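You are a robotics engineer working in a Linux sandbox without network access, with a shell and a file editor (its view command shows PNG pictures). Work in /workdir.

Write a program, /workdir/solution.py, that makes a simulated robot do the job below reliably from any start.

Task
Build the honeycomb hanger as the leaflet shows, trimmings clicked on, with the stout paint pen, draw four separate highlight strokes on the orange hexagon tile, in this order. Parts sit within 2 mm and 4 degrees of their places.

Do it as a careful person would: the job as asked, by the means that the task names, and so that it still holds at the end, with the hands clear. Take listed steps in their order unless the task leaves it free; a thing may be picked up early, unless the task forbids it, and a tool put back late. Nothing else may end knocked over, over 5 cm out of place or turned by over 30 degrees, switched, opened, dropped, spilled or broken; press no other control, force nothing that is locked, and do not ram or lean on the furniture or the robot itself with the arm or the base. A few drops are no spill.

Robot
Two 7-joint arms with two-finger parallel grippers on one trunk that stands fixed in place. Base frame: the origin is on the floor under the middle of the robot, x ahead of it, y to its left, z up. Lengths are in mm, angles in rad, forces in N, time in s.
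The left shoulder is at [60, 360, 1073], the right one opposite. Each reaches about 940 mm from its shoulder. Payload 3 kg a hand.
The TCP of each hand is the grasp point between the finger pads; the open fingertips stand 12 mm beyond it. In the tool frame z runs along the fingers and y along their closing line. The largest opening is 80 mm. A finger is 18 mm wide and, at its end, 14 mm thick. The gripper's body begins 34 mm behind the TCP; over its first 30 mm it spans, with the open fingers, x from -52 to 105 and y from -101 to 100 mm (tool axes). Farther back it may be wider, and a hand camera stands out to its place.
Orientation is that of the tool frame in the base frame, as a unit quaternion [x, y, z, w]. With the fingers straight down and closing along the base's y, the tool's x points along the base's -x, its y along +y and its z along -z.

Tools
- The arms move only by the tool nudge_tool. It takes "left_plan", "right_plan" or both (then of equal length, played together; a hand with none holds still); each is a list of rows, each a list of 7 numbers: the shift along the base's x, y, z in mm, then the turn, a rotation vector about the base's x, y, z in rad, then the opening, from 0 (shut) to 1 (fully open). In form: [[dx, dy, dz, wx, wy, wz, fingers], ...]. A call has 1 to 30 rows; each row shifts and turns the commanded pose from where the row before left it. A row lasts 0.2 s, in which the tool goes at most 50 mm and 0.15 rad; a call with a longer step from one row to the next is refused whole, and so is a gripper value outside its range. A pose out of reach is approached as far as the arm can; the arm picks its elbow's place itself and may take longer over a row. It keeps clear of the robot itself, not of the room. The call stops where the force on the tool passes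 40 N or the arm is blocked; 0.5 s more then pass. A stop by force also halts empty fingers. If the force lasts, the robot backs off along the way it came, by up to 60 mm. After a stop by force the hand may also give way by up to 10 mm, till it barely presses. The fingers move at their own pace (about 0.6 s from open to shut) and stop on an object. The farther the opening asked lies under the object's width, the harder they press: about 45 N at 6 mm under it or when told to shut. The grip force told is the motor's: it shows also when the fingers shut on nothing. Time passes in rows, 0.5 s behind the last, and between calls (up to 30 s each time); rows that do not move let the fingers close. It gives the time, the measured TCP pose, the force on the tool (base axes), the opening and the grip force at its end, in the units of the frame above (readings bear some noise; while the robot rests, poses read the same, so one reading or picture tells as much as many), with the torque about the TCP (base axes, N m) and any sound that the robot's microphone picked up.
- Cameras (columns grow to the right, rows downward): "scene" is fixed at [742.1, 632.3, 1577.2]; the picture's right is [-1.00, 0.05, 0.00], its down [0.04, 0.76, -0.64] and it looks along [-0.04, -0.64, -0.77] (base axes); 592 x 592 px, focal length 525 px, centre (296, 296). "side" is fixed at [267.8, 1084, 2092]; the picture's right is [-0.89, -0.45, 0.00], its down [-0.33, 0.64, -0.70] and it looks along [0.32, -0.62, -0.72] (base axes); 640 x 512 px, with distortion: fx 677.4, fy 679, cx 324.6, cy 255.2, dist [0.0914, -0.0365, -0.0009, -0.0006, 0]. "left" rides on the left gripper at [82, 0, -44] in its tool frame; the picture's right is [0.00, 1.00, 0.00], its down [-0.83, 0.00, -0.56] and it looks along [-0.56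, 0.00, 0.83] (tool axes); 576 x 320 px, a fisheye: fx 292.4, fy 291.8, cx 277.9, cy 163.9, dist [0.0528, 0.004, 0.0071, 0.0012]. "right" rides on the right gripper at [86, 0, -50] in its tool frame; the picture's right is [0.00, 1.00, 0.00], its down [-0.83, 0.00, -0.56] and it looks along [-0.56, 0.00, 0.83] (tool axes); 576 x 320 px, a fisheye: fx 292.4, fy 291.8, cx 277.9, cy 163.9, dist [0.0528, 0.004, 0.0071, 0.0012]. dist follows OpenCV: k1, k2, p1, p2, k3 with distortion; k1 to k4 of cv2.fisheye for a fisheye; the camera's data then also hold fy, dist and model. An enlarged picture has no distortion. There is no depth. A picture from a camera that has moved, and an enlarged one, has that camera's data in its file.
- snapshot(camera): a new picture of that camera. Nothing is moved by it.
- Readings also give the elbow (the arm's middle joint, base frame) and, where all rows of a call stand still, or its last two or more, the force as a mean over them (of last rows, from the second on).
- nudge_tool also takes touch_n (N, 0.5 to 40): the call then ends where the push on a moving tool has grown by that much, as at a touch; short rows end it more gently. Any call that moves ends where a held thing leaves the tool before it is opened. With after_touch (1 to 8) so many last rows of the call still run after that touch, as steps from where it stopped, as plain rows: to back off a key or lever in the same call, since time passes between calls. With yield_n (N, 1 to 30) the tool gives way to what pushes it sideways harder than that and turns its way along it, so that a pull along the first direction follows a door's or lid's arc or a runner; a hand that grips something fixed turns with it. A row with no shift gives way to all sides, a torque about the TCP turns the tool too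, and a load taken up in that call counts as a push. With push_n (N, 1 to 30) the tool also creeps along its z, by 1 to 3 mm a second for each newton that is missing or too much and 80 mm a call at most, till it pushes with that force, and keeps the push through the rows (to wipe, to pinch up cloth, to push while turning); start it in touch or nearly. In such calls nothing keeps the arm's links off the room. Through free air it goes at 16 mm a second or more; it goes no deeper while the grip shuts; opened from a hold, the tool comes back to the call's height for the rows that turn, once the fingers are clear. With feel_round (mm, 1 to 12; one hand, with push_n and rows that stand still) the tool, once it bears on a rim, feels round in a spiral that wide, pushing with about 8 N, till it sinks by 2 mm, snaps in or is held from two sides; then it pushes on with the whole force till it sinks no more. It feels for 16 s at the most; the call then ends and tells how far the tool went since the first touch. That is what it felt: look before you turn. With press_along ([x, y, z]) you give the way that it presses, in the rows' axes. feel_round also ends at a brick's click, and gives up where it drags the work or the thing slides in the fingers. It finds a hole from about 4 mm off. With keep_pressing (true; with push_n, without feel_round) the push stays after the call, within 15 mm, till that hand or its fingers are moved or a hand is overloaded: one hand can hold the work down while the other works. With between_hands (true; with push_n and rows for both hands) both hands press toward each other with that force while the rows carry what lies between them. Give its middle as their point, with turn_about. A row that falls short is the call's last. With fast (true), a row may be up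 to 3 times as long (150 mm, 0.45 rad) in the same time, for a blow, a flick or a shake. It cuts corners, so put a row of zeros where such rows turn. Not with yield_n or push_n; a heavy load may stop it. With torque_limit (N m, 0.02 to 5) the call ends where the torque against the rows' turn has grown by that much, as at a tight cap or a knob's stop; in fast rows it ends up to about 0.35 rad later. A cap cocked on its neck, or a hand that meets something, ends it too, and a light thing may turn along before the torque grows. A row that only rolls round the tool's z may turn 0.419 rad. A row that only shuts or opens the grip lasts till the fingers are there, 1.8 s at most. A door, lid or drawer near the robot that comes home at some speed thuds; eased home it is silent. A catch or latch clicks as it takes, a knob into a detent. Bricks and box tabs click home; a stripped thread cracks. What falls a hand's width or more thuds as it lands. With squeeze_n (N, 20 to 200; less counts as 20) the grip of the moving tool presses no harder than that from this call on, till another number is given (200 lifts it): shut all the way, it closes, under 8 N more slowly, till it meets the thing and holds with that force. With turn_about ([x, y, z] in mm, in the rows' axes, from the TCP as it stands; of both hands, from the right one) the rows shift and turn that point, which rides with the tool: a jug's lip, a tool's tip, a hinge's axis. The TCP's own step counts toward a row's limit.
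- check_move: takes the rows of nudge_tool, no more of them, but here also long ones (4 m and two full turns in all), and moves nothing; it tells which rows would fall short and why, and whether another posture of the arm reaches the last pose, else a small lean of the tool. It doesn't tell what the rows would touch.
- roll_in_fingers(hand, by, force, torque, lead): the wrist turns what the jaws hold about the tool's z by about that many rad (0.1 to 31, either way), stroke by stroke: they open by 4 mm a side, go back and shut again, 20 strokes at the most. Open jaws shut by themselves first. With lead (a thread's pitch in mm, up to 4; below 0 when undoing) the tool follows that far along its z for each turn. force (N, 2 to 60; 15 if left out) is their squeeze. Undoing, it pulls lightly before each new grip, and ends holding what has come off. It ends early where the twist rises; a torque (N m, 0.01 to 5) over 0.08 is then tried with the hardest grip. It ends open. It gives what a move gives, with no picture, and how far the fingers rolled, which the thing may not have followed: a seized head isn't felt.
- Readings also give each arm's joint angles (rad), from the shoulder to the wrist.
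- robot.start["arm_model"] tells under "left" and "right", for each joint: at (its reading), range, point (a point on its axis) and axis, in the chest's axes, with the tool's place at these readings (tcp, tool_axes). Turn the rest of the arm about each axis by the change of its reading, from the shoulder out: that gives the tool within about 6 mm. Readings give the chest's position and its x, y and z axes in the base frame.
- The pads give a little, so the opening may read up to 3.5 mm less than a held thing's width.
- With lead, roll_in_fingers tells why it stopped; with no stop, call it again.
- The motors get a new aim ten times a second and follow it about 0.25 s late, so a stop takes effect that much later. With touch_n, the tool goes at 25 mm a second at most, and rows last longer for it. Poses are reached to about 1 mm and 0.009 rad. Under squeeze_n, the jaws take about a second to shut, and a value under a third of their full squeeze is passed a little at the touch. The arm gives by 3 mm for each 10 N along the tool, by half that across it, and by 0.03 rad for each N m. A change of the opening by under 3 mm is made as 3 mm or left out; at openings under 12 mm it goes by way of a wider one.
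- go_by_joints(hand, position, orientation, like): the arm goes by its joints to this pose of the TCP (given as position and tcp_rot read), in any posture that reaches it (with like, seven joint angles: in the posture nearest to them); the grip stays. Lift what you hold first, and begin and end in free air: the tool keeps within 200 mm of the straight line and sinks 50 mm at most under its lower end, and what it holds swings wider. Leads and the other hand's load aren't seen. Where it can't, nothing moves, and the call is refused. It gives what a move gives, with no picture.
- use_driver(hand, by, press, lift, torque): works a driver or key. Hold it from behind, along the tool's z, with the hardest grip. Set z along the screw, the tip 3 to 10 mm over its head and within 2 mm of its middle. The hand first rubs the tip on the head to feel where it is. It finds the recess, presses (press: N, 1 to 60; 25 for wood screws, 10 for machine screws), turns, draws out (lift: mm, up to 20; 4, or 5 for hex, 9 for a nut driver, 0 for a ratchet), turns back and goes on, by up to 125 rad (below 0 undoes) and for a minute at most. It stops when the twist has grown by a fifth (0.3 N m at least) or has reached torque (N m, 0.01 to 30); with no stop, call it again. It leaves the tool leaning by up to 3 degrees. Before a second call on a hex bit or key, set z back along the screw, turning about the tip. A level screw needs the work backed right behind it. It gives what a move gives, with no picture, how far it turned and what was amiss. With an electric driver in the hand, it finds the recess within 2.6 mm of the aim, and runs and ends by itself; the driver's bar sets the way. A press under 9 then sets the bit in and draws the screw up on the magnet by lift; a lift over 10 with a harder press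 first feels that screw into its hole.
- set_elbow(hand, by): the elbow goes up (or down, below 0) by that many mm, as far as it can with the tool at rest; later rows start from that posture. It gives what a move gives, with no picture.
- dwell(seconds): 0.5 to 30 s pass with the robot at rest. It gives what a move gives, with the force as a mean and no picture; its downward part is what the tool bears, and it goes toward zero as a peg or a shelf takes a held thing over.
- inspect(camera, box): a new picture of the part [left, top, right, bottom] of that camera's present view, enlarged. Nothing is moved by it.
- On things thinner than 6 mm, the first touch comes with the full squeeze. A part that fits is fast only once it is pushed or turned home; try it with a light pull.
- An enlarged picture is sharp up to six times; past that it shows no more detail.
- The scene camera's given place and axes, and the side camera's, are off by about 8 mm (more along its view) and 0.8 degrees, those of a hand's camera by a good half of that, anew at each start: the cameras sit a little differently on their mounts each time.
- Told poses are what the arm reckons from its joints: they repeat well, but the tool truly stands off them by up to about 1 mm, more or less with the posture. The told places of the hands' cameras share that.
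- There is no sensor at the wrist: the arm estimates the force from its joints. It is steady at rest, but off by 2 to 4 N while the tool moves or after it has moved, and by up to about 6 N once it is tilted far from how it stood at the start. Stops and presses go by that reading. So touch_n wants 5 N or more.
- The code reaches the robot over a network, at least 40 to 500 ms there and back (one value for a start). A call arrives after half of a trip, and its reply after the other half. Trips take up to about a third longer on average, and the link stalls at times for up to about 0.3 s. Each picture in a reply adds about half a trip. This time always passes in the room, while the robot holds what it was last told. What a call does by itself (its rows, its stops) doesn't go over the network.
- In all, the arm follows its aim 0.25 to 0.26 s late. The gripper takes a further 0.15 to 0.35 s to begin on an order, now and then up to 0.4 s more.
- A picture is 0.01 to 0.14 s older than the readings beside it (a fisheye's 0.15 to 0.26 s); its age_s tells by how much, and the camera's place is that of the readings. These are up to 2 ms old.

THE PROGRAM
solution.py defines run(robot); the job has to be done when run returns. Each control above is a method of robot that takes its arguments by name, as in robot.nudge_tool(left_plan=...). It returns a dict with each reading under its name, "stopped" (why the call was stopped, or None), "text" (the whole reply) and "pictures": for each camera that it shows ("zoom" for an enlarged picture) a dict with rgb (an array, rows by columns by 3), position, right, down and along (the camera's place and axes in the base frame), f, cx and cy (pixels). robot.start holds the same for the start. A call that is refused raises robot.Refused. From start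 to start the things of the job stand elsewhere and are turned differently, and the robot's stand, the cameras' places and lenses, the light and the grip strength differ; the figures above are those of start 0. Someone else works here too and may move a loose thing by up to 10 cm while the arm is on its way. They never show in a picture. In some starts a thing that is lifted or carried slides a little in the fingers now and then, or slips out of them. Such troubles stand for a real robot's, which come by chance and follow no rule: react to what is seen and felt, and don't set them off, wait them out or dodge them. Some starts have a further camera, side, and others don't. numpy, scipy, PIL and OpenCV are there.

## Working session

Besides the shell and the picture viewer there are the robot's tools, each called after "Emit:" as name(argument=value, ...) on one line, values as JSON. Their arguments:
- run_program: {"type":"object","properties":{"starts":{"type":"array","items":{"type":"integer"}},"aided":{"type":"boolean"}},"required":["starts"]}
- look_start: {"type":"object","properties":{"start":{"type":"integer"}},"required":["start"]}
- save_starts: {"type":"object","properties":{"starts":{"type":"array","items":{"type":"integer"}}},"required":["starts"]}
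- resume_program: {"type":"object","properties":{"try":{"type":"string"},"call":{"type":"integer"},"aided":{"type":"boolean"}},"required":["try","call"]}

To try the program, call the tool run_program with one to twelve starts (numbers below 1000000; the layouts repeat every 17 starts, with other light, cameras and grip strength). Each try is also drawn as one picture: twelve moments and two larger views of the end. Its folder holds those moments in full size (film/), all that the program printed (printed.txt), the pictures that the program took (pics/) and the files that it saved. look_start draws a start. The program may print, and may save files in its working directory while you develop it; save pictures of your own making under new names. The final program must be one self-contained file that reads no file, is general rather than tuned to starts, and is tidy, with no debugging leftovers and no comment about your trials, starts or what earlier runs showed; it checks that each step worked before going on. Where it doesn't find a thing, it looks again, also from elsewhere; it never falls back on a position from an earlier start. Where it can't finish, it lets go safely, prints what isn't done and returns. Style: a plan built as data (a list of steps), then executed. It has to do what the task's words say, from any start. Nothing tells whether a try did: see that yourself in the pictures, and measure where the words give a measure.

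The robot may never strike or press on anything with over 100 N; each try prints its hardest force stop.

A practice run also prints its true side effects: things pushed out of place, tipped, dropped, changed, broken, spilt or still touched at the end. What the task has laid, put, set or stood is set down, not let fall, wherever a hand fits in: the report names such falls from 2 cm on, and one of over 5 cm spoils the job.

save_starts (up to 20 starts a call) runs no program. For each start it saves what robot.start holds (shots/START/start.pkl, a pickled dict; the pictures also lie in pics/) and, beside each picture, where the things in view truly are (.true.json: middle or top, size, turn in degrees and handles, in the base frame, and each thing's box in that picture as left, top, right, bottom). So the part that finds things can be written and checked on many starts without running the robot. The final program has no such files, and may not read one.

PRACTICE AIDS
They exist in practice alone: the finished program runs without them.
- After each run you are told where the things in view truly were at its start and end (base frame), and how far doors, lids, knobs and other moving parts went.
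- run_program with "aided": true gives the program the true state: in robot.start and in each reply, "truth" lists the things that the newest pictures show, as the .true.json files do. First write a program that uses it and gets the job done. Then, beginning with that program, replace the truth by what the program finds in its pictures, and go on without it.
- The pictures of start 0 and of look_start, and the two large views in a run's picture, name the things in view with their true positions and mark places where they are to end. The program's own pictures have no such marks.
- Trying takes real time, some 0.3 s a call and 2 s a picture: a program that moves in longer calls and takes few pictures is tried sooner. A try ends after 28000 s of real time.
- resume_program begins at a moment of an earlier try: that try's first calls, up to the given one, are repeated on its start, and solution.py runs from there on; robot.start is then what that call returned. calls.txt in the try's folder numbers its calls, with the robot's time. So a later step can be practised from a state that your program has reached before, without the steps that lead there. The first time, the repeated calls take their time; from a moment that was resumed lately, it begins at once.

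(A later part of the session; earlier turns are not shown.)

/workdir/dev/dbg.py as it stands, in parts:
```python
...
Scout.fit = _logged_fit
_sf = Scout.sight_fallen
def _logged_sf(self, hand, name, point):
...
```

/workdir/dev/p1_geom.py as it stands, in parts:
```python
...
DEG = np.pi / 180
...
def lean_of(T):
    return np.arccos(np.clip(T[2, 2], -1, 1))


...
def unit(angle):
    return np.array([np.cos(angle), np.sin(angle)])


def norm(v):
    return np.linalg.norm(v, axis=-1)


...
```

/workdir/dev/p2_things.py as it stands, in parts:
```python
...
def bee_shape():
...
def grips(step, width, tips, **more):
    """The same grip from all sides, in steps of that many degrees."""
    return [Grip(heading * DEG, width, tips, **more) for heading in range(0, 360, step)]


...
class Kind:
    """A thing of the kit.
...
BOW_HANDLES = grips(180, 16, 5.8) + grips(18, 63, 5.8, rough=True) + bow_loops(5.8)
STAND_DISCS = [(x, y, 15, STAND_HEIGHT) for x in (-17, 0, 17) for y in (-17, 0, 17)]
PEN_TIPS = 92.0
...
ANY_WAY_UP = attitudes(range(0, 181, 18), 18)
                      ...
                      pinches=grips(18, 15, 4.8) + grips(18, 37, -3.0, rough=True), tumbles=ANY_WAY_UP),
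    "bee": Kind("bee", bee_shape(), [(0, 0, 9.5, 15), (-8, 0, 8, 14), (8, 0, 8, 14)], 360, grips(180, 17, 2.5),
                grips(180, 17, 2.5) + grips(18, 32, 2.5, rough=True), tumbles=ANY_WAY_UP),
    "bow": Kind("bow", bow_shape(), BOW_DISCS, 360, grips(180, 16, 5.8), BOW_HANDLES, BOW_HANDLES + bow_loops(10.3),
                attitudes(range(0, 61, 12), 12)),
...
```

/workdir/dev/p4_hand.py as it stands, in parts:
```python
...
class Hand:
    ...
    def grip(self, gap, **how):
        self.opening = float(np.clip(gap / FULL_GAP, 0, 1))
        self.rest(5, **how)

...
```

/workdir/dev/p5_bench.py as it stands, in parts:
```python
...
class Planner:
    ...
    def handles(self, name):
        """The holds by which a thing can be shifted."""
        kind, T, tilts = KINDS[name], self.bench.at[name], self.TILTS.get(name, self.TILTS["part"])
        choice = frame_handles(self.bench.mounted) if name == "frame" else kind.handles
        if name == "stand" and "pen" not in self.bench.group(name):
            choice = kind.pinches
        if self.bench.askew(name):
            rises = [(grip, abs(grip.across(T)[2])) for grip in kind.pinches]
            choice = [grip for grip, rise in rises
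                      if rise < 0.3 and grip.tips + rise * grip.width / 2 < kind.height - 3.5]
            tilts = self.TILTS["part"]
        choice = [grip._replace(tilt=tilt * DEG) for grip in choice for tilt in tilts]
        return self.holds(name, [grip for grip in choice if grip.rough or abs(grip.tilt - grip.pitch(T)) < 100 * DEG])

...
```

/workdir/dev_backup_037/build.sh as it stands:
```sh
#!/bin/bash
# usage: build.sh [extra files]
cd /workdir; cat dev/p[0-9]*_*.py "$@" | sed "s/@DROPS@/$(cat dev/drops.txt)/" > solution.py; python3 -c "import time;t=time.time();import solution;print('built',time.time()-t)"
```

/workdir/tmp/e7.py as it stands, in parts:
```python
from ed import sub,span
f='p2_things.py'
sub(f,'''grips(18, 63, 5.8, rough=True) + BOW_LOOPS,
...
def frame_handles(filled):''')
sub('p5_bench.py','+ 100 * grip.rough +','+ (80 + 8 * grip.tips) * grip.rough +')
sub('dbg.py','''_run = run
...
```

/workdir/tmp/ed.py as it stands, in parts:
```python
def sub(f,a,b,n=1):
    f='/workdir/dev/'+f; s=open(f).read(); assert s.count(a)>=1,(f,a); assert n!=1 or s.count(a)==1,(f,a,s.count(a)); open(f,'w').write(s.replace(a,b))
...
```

View /workdir/tmp/a.png

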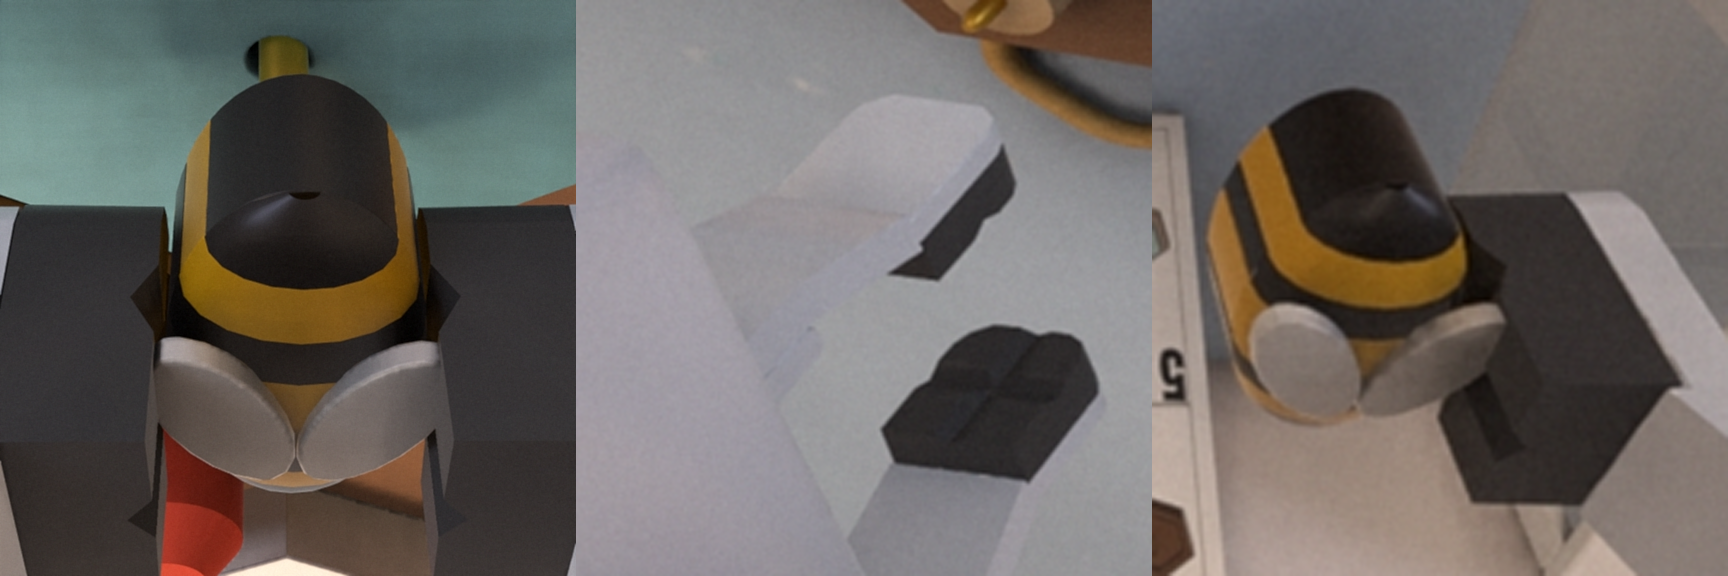

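```bash
cd /workdir/tmp; cat > e8.py <<'EOF'
from ed import sub,span
f='p2_things.py'
sub(f,'''    "bee": Kind("bee", bee_shape(), [(0, 0, 9.5, 15), (-8, 0, 8, 14), (8, 0, 8, 14)], 360, grips(180, 17, 2.5),
                grips(180, 17, 2.5) + grips(18, 32, 2.5, rough=True), tumbles=ANY_WAY_UP),
''','''    "bee": Kind("bee", bee_shape(), [(0, 0, 9.5, 15), (-8, 0, 8, 14), (8, 0, 8, 14)], 360, grips(180, 17, BEE_TIPS),
                grips(180, 17, BEE_TIPS) + BEE_ENDS, tumbles=ANY_WAY_UP),
''')
sub(f,'''STAND_DISCS =''','''BEE_TIPS = 4.3                          # keeps its thin wings off the middle of the pads, where they can catch
BEE_ENDS = [grip._replace(width=norm(unit(grip.heading) * (19, 32))) for grip in grips(18, 0, BEE_TIPS, rough=True)]
STAND_DISCS =''')
f='p5_bench.py'
sub(f,'''            tilts = self.TILTS["part"]
''','''            if lean_of(T) > 150 * DEG:      # a thing on its back rolls over most easily about its longest line
                choice = [grip for grip in choice if grip.width > 0.95 * max(other.width for other in choice)]
            tilts = self.TILTS["part"]
''')
EOF
python3 e8.py; cd ..
echo "1 bead@-5,4,14 bow@-10,29,16 pen@-20,10,24" > dev/drops.txt; dev/build.sh dev/dbg.py
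```

```text
built 0.9127826690673828
```

Emit:
run_program(starts=[3,6], aided=true)

```text
start 3: the program ran to its end; ended at 816 s after 445 calls; force stops 2, the hardest at 40 N; side effects: none; picture: runs/041_start3/film.png
truly, at the start (base frame, mm): honeycomb frame middle [822.0, -57.0, 753.0], turned -84.0 degrees; teal hexagon tile middle [762.0, -262.0, 747.0], turned 76.0 degrees; orange hexagon tile middle [682.0, 139.0, 747.0], turned -151.0 degrees; white hexagon tile middle [892.0, 159.0, 747.0], turned 109.0 degrees; red bead middle [630.0, -45.0, 747.0], turned 42.0 degrees; small sunflower middle [658.0, -259.0, 747.0], turned 66.0 degrees; gingham bow middle [849.0, -271.0, 748.0], turned 86.0 degrees; resin bee middle [644.0, -138.0, 747.0], turned 62.0 degrees; stout paint pen middle [822.0, -380.0, 811.0], turned -103.0 degrees; pen stand middle [821.0, -380.0, 763.0], turned -103.0 degrees
truly, at the end (base frame, mm): honeycomb frame middle [778.0, 57.0, 753.0], turned -110.0 degrees; teal hexagon tile middle [780.0, 119.0, 753.0], turned 70.0 degrees; orange hexagon tile middle [728.0, 75.0, 753.0], turned -110.0 degrees; white hexagon tile middle [740.0, 9.0, 753.0], turned 70.0 degrees; red bead middle [749.0, 68.0, 767.0], turned 32.0 degrees; small sunflower middle [740.0, 8.0, 768.0], turned 70.0 degrees; gingham bow middle [791.0, 53.0, 768.0], turned -111.0 degrees; resin bee middle [780.0, 119.0, 768.0], turned -109.0 degrees; stout paint pen middle [663.0, 31.0, 811.0], turned -119.0 degrees
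@134 click the red bead on: the right hand did not get there (out of reach)
@242 the bow fell
@300 draw stroke 1: the right hand did not get there (stopped in row 3 (right hand): the force on the tool passed its limit at 40 N (the readings are from after the stop); the
@303 draw stroke 1: the pen does not sit right in the fingers
@367 draw stroke 1: the frame is not where it was
@444 put the pen stand back: the pen stand could not be put back
@444 put the pen stand back: the pen stand could not be put back
@444 put the pen stand back: the pen stand could not be put back
@444 put the pen stand back: the pen stand could not be put back
@444 put the pen stand back: the pen stand could not be put back
@444 put the pen stand back: the pen stand could not be put back
@444 put the pen stand back: the pen stand could not be put back
@445 not done: put the pen stand back

start 6: the program ran to its end; ended at 530 s after 334 calls; force stops 1, the hardest at 42 N; side effects: none; picture: runs/041_start6/film.png
truly, at the start (base frame, mm): honeycomb frame middle [828.0, 84.0, 753.0], turned -83.0 degrees; teal hexagon tile middle [674.0, 3.0, 747.0], turned -180.0 degrees; orange hexagon tile middle [852.0, 272.0, 747.0], turned -73.0 degrees; white hexagon tile middle [635.0, 110.0, 747.0], turned -138.0 degrees; red bead middle [762.0, 275.0, 747.0], turned 2.0 degrees; small sunflower middle [757.0, -235.0, 747.0], turned 142.0 degrees; gingham bow middle [687.0, -96.0, 748.0], turned 62.0 degrees; resin bee middle [924.0, 377.0, 747.0], turned -63.0 degrees; stout paint pen middle [787.0, -325.0, 811.0], turned -127.0 degrees; pen stand middle [786.0, -325.0, 763.0], turned -127.0 degrees
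truly, at the end (base frame, mm): honeycomb frame middle [687.0, 163.0, 753.0], turned -82.0 degrees; teal hexagon tile middle [660.0, 218.0, 753.0], turned 158.0 degrees; orange hexagon tile middle [635.0, 156.0, 753.0], turned -82.0 degrees; white hexagon tile middle [677.0, 102.0, 753.0], turned -142.0 degrees; red bead middle [657.0, 159.0, 767.0], turned 3.0 degrees; small sunflower middle [677.0, 102.0, 768.0], turned 170.0 degrees; gingham bow middle [701.0, 165.0, 768.0], turned -81.0 degrees; resin bee middle [660.0, 219.0, 768.0], turned -82.0 degrees; stout paint pen middle [665.0, 174.0, 844.0], turned -160.0 degrees; leaflet middle [1068.0, 18.0, 873.0], turned -86.0 degrees
truly, parts that move: top drawer tower drawer slides from 0 (shut) to 304 (open) mm: 0 at the start, 0 to 0 on the way, 0 at the end
@136 click the red bead on: the left hand did not get there (stopped in row 2 (left hand): the force on the tool passed its limit at 42 N (the readings are from after the stop
@276 the bow fell
@334 draw stroke 1: the right hand did not get there (out of reach)
@334 draw stroke 1: no free way for the hand
@334 draw stroke 1: no free way for the hand
@334 draw stroke 1: no free way for the hand
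@334 draw stroke 1: no free way for the hand
@334 draw stroke 1: no free way for the hand
@334 draw stroke 1: no free way for the hand
@334 let go and clear the hands: no free way for the hand
@334 let go and clear the hands: no free way for the hand
@334 let go and clear the hands: no free way for the hand
@334 let go and clear the hands: no free way for the hand
@334 let go and clear the hands: no free way for the hand
@334 let go and clear the hands: no free way for the hand
@334 let go and clear the hands: no free way for the hand
@334 not done: draw stroke 1; draw stroke 2; draw stroke 3; draw stroke 4; put the pen back; put the pen stand back; let go and clear the hands
```

```bash
cd /workdir; grep -E "MOVE|FALLEN|PUSH|^[a-z]" runs/041_start3/debug.txt | cut -c1-175 | sed 's/Grip(heading=\(.....\)[0-9]*/G(\1/; s/sight_fallen//' | tail -42; echo; sed -n '/^#13[1-9] /p;/^#29[6-9] /p;/^#30[0-6] /p' runs/041_start3/debug.txt | cut -c1-170
```

```text
   MOVE frame right heading96 G(np.float64(3.141592653589793), width=8.2, tips=7.8, x=np.float64(-5.925790315544233e-15), y=np.float64(-66.2585), tilt=0.0, rough=Fa
   MOVE frame right heading95 G(np.float64(3.141592653589793), width=8.2, tips=7.8, x=np.float64(-5.925790315544233e-15), y=np.float64(-66.2585), tilt=0.0, rough=Fa
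   MOVE white left heading-191 G(3.141, width=55.3, tips=2.5, x=0.0, y=0.0, tilt=-0.6457718232379019, rough=False) lift0 -> [785.  175.  740.3]
   MOVE bead right heading20 G(0.349, width=15, tips=2.5, x=0.0, y=0.0, tilt=-0.20943951023931956, rough=False) lift0 -> [610.   -50.   740.84]
click the red bead on: the right hand did not get there (out of reach)
#143 L55 FALLEN pick_out_stray<search<attempt r bead at [613. -47. 741.] mid [611.1 -48.3 748.1] yaw-0 lean0 true ([611.0, -50.0, 747.0], 42.0, 0, [740.0, 754.0]) 0.2s
click the bow on: TEST: dropped
the bow fell
#247 L89 FALLEN pick_out_stray<search<attempt l bow at [735.   4. 741.] mid [724.5   4.4 761.8] yaw-100 lean14 true ([715.0, 7.0, 763.0], -100.0, 13, [749.0, 777.0]) 35.7s
   MOVE bow left heading-99 G(0.0, width=24.0, tips=5.8, x=-19, y=0.0, tilt=-0.3839724354387525, rough=True) lift32 -> [635.  100.  741.4]
#258 L92 FALLEN find_again<shift<_logged_shift l bow at [635.  99. 754.] mid [635.4 100.6 748.2] yaw-98 lean0 true ([624.0, 102.0, 748.0], -98.0, 0, [740.0, 756.0]) 1.0s
draw stroke 1: the right hand did not get there (stopped in row 3 (right hand): the force on the tool passed its limit at 40 N (the readings are from after the stop); the comm
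draw stroke 1: the pen does not sit right in the fingers
#312 L108 FALLEN pick_out_stray<search<attempt r pen at [ 808. -408.  741.] mid [ 802.8 -388.7  757.4] yaw136 lean98 true ([809.0, -394.0, 748.0], -43.0, 90, [738.0, 757.0]) 5
   MOVE pen right heading39 G(-1.57, width=15.8, tips=np.float64(22.0), x=0.0, y=0.0, tilt=0.0, rough=False) lift48 -> [ 736.51 -437.48  749.28]
#315 L110 FALLEN find_again<take<shift r pen at [ 803. -389.  757.] mid [ 809.4 -394.   750.1] yaw136 lean89 true ([809.0, -394.0, 748.0], -43.0, 90, [738.0, 757.0]) 5.2s
   MOVE stand right heading-13 G(0.0, width=60, tips=28, x=0.0, y=0.0, tilt=0.2617993877991494, rough=False) lift0 -> [ 780.47 -310.35  740.73]
   MOVE pen right heading47 G(-1.57, width=15.8, tips=np.float64(32.0), x=0.0, y=0.0, tilt=0.0, rough=False) lift32 -> [ 786.12 -462.49  749.28]
#335 L117 FALLEN find_again<shift<_logged_shift r pen at [ 786. -401.  749.] mid [ 786.  -400.5  749.3] yaw-179 lean90 true ([785.0, -400.0, 748.0], 1.0, 90, [738.0, 757.0]) 6
draw stroke 1: the frame is not where it was
put the pen stand back: the pen stand could not be put back
put the pen stand back: the pen stand could not be put back
put the pen stand back: the pen stand could not be put back
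put the pen stand back: the pen stand could not be put back
put the pen stand back: the pen stand could not be put back
put the pen stand back: the pen stand could not be put back
put the pen stand back: the pen stand could not be put back
not done: put the pen stand back

#131 L52 measure_load<line_up<wrapped r bead q0.95 n0 [683.7   2.2 777.3] yaw3.8 lean0.1 d0.9 err(fwd,left,up) [ 0.23 -0.68  1.28] 0.0 0.1s
#132 L53 sight<sight_frame<line_up r frame q0.96 n0 [696.    0.7 741.1] yaw-96.3 lean0.2 d0.5 err(fwd,left,up) [ 0.71 -0.15  1.14] -0.3 0.1s
#133 t219 wrapped<place<mount r 6r  -> [702.1   6.1 779.2] [83.7 -0.2] gap 13.8 42 F [-2.3  0.8 16.6]  
#134 t220 wrapped<place<mount r 2r  -> [702.3   6.1 779.1] [83.7 -0.1] gap 13.8 41 F [-4.5  0.4 30.3]  
#135 t223 carry<set_down<clear_hands r 10r  -> [606.5 -52.1 757.9] [80.2  0. ] gap 13.8 42 F [ 0.6  1.  -0.3]  
#136 t224 carry<set_down<clear_hands r 2r  -> [610.2 -50.5 776. ] [80.2  0. ] gap 13.8 42 F [0.5 1.4 0.7]  
#137 t228 lower<set_down<clear_hands r 15r {'touch_n': 8} -> [610.8 -49.7 755.8] [79.9 -0. ] gap 13.8 42 F [-0.7  0.9 -0.1] TOUCH 
#138 t230 grip<let_go<set_down r 5r  -> [610.9 -49.7 755.8] [79.9 -0. ] gap 27.8 0 F [-0.5  0.7 -0.2]  
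#139 t231 let_go<set_down<clear_hands r 6r  -> [610.3 -50.  820.7] [79.9  0.1] gap 27.8 0 F [ 0.   1.1 -0.5]  
#296 t524 fetch_pen<draw<attempt r 6r  -> [ 822.3 -379.7  905.6] [46.9 -0. ] gap 14.2 42 F [-1.5 -0.2 -1.3]  stops so far: 1, the hardest at 40 N
#297 t530 carry<fetch_pen<draw r 27r  -> [660.5  13.7 893.1] [-6.7 -0.1] gap 14.2 42 F [-1.9 -1.8  5.8]  stops so far: 1, the hardest at 40 N
#298 t531 carry<fetch_pen<draw r 2r  -> [661.5  12.3 893.2] [-7.5  0.2] gap 14.2 41 F [-2.3 -0.5 10.5]  stops so far: 1, the hardest at 40 N
#299 t533 wrapped<draw<attempt r 10r  -> [720.5  24.9 882.2] [-7.   1.2] gap 14.2 42 F [ 8.6 -1.8 26.6]  stops so far: 1, the hardest at 40 N
#300 t534 wrapped<draw<attempt r 3r  -> [716.5  25.9 873.6] [-7.5  0. ] gap 14.7 42 F [-1.7  1.3 -0.6] the force on the tool passed its limit at 40 N (the readings stops 
#301 t536 settle_grip<gone<clear_hands r 3r  -> [716.6  25.5 873.6] [-7.5  0.1] gap 14.6 42 F [-2.   1.7 -1.5]  stops so far: 2, the hardest at 40 N
#302 t542 carry<return_pen<set_down r 26r  -> [ 823.  -377.9  908. ] [46.7  0.2] gap 14.6 42 F [-1.1  0.6 -1. ]  stops so far: 2, the hardest at 40 N
#303 L105 measure_load<return_pen<set_down r pen q0.36 n0 [ 823.  -380.2  804. ] yaw-13.3 lean0.3 d2.5 err(fwd,left,up) [27.42 -1.6   2.99] 0.0 0.1s
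#303 L105 measure_load<return_pen<set_down r pen q0.44 n0 [ 816.5 -387.6  808.9] yaw-13.3 lean3.5 d13.0 err(fwd,left,up) [17.54 -1.94  7.9 ] 0.0 0.1s
#303 L105 measure_load<return_pen<set_down r pen q0.46 n0 [ 815.7 -387.7  814.6] yaw-13.3 lean1.8 d16.7 err(fwd,left,up) [16.91 -1.45 13.61] 0.0 0.1s
#304 t544 carry<set_down<clear_hands r 5r  -> [ 822.6 -379.1  915. ] [47.1  0.2] gap 14.6 42 F [-0.8 -0.7 -1.6]  stops so far: 2, the hardest at 40 N
#305 t550 lower<set_down<clear_hands r 30r {'touch_n': 8} -> [ 822.6 -379.5  846.3] [47.1  0.2] gap 14.6 41 F [ 0.  -0.3 -2.4]  stops so far: 2, the hardest at 40 N
#306 t552 grip<let_go<set_down r 5r  -> [ 822.6 -379.6  846.4] [46.7  0.2] gap 28.5 0 F [ 2.1  0.1 -2. ]  stops so far: 2, the hardest at 40 N
```

```bash
cd /workdir; grep -E "MOVE|FALLEN|PUSH" runs/041_start6/debug.txt | cut -c1-175 | sed 's/Grip(heading=\(.....\)[0-9]*/G(\1/; s/sight_fallen//' | tail -12; echo; sed -n '/^#13[3-9] /p;/^#14[0-2] /p;/^#32[6-9] /p;/^#33[0-6] /p' runs/041_start6/debug.txt | cut -c1-170
```

```text
   MOVE white left heading-78 G(4.188, width=55.3, tips=2.5, x=0.0, y=0.0, tilt=0.0, rough=False) lift30 -> [610.   -50.   741.98]
   MOVE frame left heading-82 G(np.float64(6.283185307179586), width=8.2, tips=7.8, x=np.float64(-5.925790315544233e-15), y=np.float64(-66.2585), tilt=0.0, rough=Fa
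   MOVE orange left heading-13 G(1.047, width=55.3, tips=2.5, x=0.0, y=0.0, tilt=0.20943951023931956, rough=False) lift0 -> [810.   325.   740.28]
#144 L54 FALLEN pick_out_stray<search<attempt l bead at [769. 278. 740.] mid [765.1 275.4 746.9] yaw0 lean0 true ([762.0, 275.0, 747.0], 2.0, 0, [740.0, 754.0]) 0.2s
   MOVE sunflower right heading52 G(0.942, width=15, tips=4.8, x=0.0, y=0.0, tilt=-0.20943951023931956, rough=False) lift0 -> [ 760.   -225.    740.07]
   MOVE bee left heading-171 G(4.398, width=np.float64(30.994985620827364), tips=4.3, x=0.0, y=0.0, tilt=-0.6457718232379019, rough=True) lift0 -> [810. 
#280 L96 FALLEN pick_out_stray<search<attempt l bow at [700. 177. 740.] mid [697.4 169.7 760.8] yaw-85 lean12 true ([684.0, 169.0, 763.0], -85.0, 12, [749.0, 777.0]) 1.2s
   MOVE bow left heading-65 G(0.349, width=34.0, tips=5.8, x=-19, y=0.0, tilt=0.0, rough=True) lift32 -> [760.   250.   740.05]
#292 L99 FALLEN find_again<shift<_logged_shift l bow at [760. 249. 746.] mid [762.5 245.3 746.8] yaw-77 lean0 true ([750.0, 244.0, 748.0], -77.0, 0, [740.0, 756.0]) 1.2s

#133 L51 measure_load<line_up<wrapped l bead q0.95 n0 [653.7 158.5 777.2] yaw-2.9 lean0.6 d0.3 err(fwd,left,up) [-0.63 -0.07  0.23] 0.0 0.1s
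#134 L52 sight<sight_frame<line_up l frame q0.91 n0 [665.8 160.  739.9] yaw-82.8 lean0.6 d0.4 err(fwd,left,up) [ 1.02  0.56 -0.11] 0.2 0.1s
#135 t208 wrapped<place<mount l 6r  -> [670.9 164.6 777.7] [-63.1   0.1] gap 13.9 30 F [-2.4  3.7 19.4]  
#136 t209 wrapped<place<mount l 2r  -> [672.3 164.3 777.9] [-62.9   0.5] gap 13.9 31 F [0.7 1.5 5.1] the force on the tool passed its limit at 42 N (the readings stops so
#137 t212 carry<set_down<clear_hands l 12r  -> [761.5 275.1 773.9] [-60.1  -0.2] gap 13.9 31 F [ 2.2 -0.9 -0.2]  stops so far: 1, the hardest at 42 N
#138 t215 lower<set_down<clear_hands l 14r {'touch_n': 8} -> [761.5 274.9 754.2] [-60.1   0.1] gap 13.8 31 F [ 1.3 -1.2  0.2] TOUCH stops so far: 1, the hardest at 42 N
#139 t217 grip<let_go<set_down l 5r  -> [761.6 274.9 754.2] [-60.1   0.1] gap 27.8 0 F [ 1.3 -1.2  0.1]  stops so far: 1, the hardest at 42 N
#140 t219 let_go<set_down<clear_hands l 6r  -> [761.1 274.8 819.2] [-60.1   0.1] gap 27.8 0 F [2.6 0.9 0.2]  stops so far: 1, the hardest at 42 N
#141 t221 clear_hands<attempt<run l 7r  -> [761.7 275.1 914.9] [-60.1   0.1] gap 27.8 0 F [ 1.6  0.8 -0.4]  stops so far: 1, the hardest at 42 N
#142 t224 travel<overlook<search l 12r  -> [ 620.5  150.3 1090.4] [0.3 0. ] gap 79.6 0 F [1.5 0.8 0.4]  stops so far: 1, the hardest at 42 N
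#326 t515 take<fetch_pen<draw r 9r {'touch_n': 10} -> [ 787.3 -325.8  852.9] [42.7 -0.3] gap 29.0 0 F [ 0.1 -0.9  2.6]  stops so far: 1, the hardest at 42 N
#327 L110 sight<take<fetch_pen r pen q0.97 n0 [ 787.3 -325.8  749.5] yaw-37.2 lean0.1 d0.3 err(fwd,left,up) [-0.29 -0.79  0.54] 0.0 0.1s
#328 t517 grip<take<fetch_pen r 5r  -> [ 787.3 -325.8  853.1] [42.7 -0.3] gap 15.3 30 F [ 0.2 -0.8  2.9]  stops so far: 1, the hardest at 42 N
#329 L111 measure_load<take_up<fetch_pen r pen q0.97 n0 [ 787.2 -325.7  749.4] yaw-37.2 lean0.2 d0.2 err(fwd,left,up) [-1.04  0.04  0.44] 0.0 0.1s
#330 t519 fetch_pen<draw<attempt r 6r  -> [ 787.4 -326.   904.4] [42.7 -0.3] gap 15.3 31 F [ 0.2 -0.2 -0.2]  stops so far: 1, the hardest at 42 N
#331 t526 carry<fetch_pen<draw r 30r  -> [628.  152.3 886.7] [ 8.6 -0.2] gap 15.3 30 F [ 0.1 -2.3  0.7]  stops so far: 1, the hardest at 42 N
#332 t527 carry<fetch_pen<draw r 2r  -> [628.1 152.1 886.9] [ 8.6 -0.2] gap 15.3 30 F [ 0.3 -2.4  0.7]  stops so far: 1, the hardest at 42 N
#333 t529 wrapped<draw<attempt r 9r  -> [664.3 173.7 887.5] [ 8.6 -0.2] gap 15.3 31 F [-0.8 -0.3  0.2]  right hand out of reach, approached as far as the arm can: row 5 (
#334 t530 wrapped<draw<attempt r 4r  -> [664.4 173.6 885.4] [ 8.6 -0.2] gap 15.3 30 F [-0.8 -0.6  0. ]  right hand out of reach, approached as far as the arm can: row 1 (
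```

```bash
cd /workdir && ls dev && wc -l dev/*.py && cat dev/drops.txt && cat dev/build.sh
```

```text
build.sh
dbg.py
drops.txt
efit.py
lib0.py
p1_geom.py
p2_things.py
p3_vision.py
p3b_chart.py
p4_hand.py
p5_bench.py
p6_scout.py
p7_job.py
resume.txt
x_data.py
x_phys1.py
x_phys2.py
x_survey.py
x_t.py
   158 dev/dbg.py
    75 dev/efit.py
    37 dev/lib0.py
   140 dev/p1_geom.py
   259 dev/p2_things.py
   132 dev/p3_vision.py
   154 dev/p3b_chart.py
   196 dev/p4_hand.py
   459 dev/p5_bench.py
   216 dev/p6_scout.py
   525 dev/p7_job.py
    42 dev/x_data.py
    40 dev/x_phys1.py
    12 dev/x_phys2.py
    17 dev/x_survey.py
    40 dev/x_t.py
  2502 total
1 bead@-5,4,14 bow@-10,29,16 pen@-20,10,24
#!/bin/bash
# usage: build.sh [extra files]
cd /workdir; cat dev/p[0-9]*_*.py "$@" | sed "s/@DROPS@/$(cat dev/drops.txt)/" > solution.py; python3 -c "import time;t=time.time();import solution;print('built',time.time()-t)"
```

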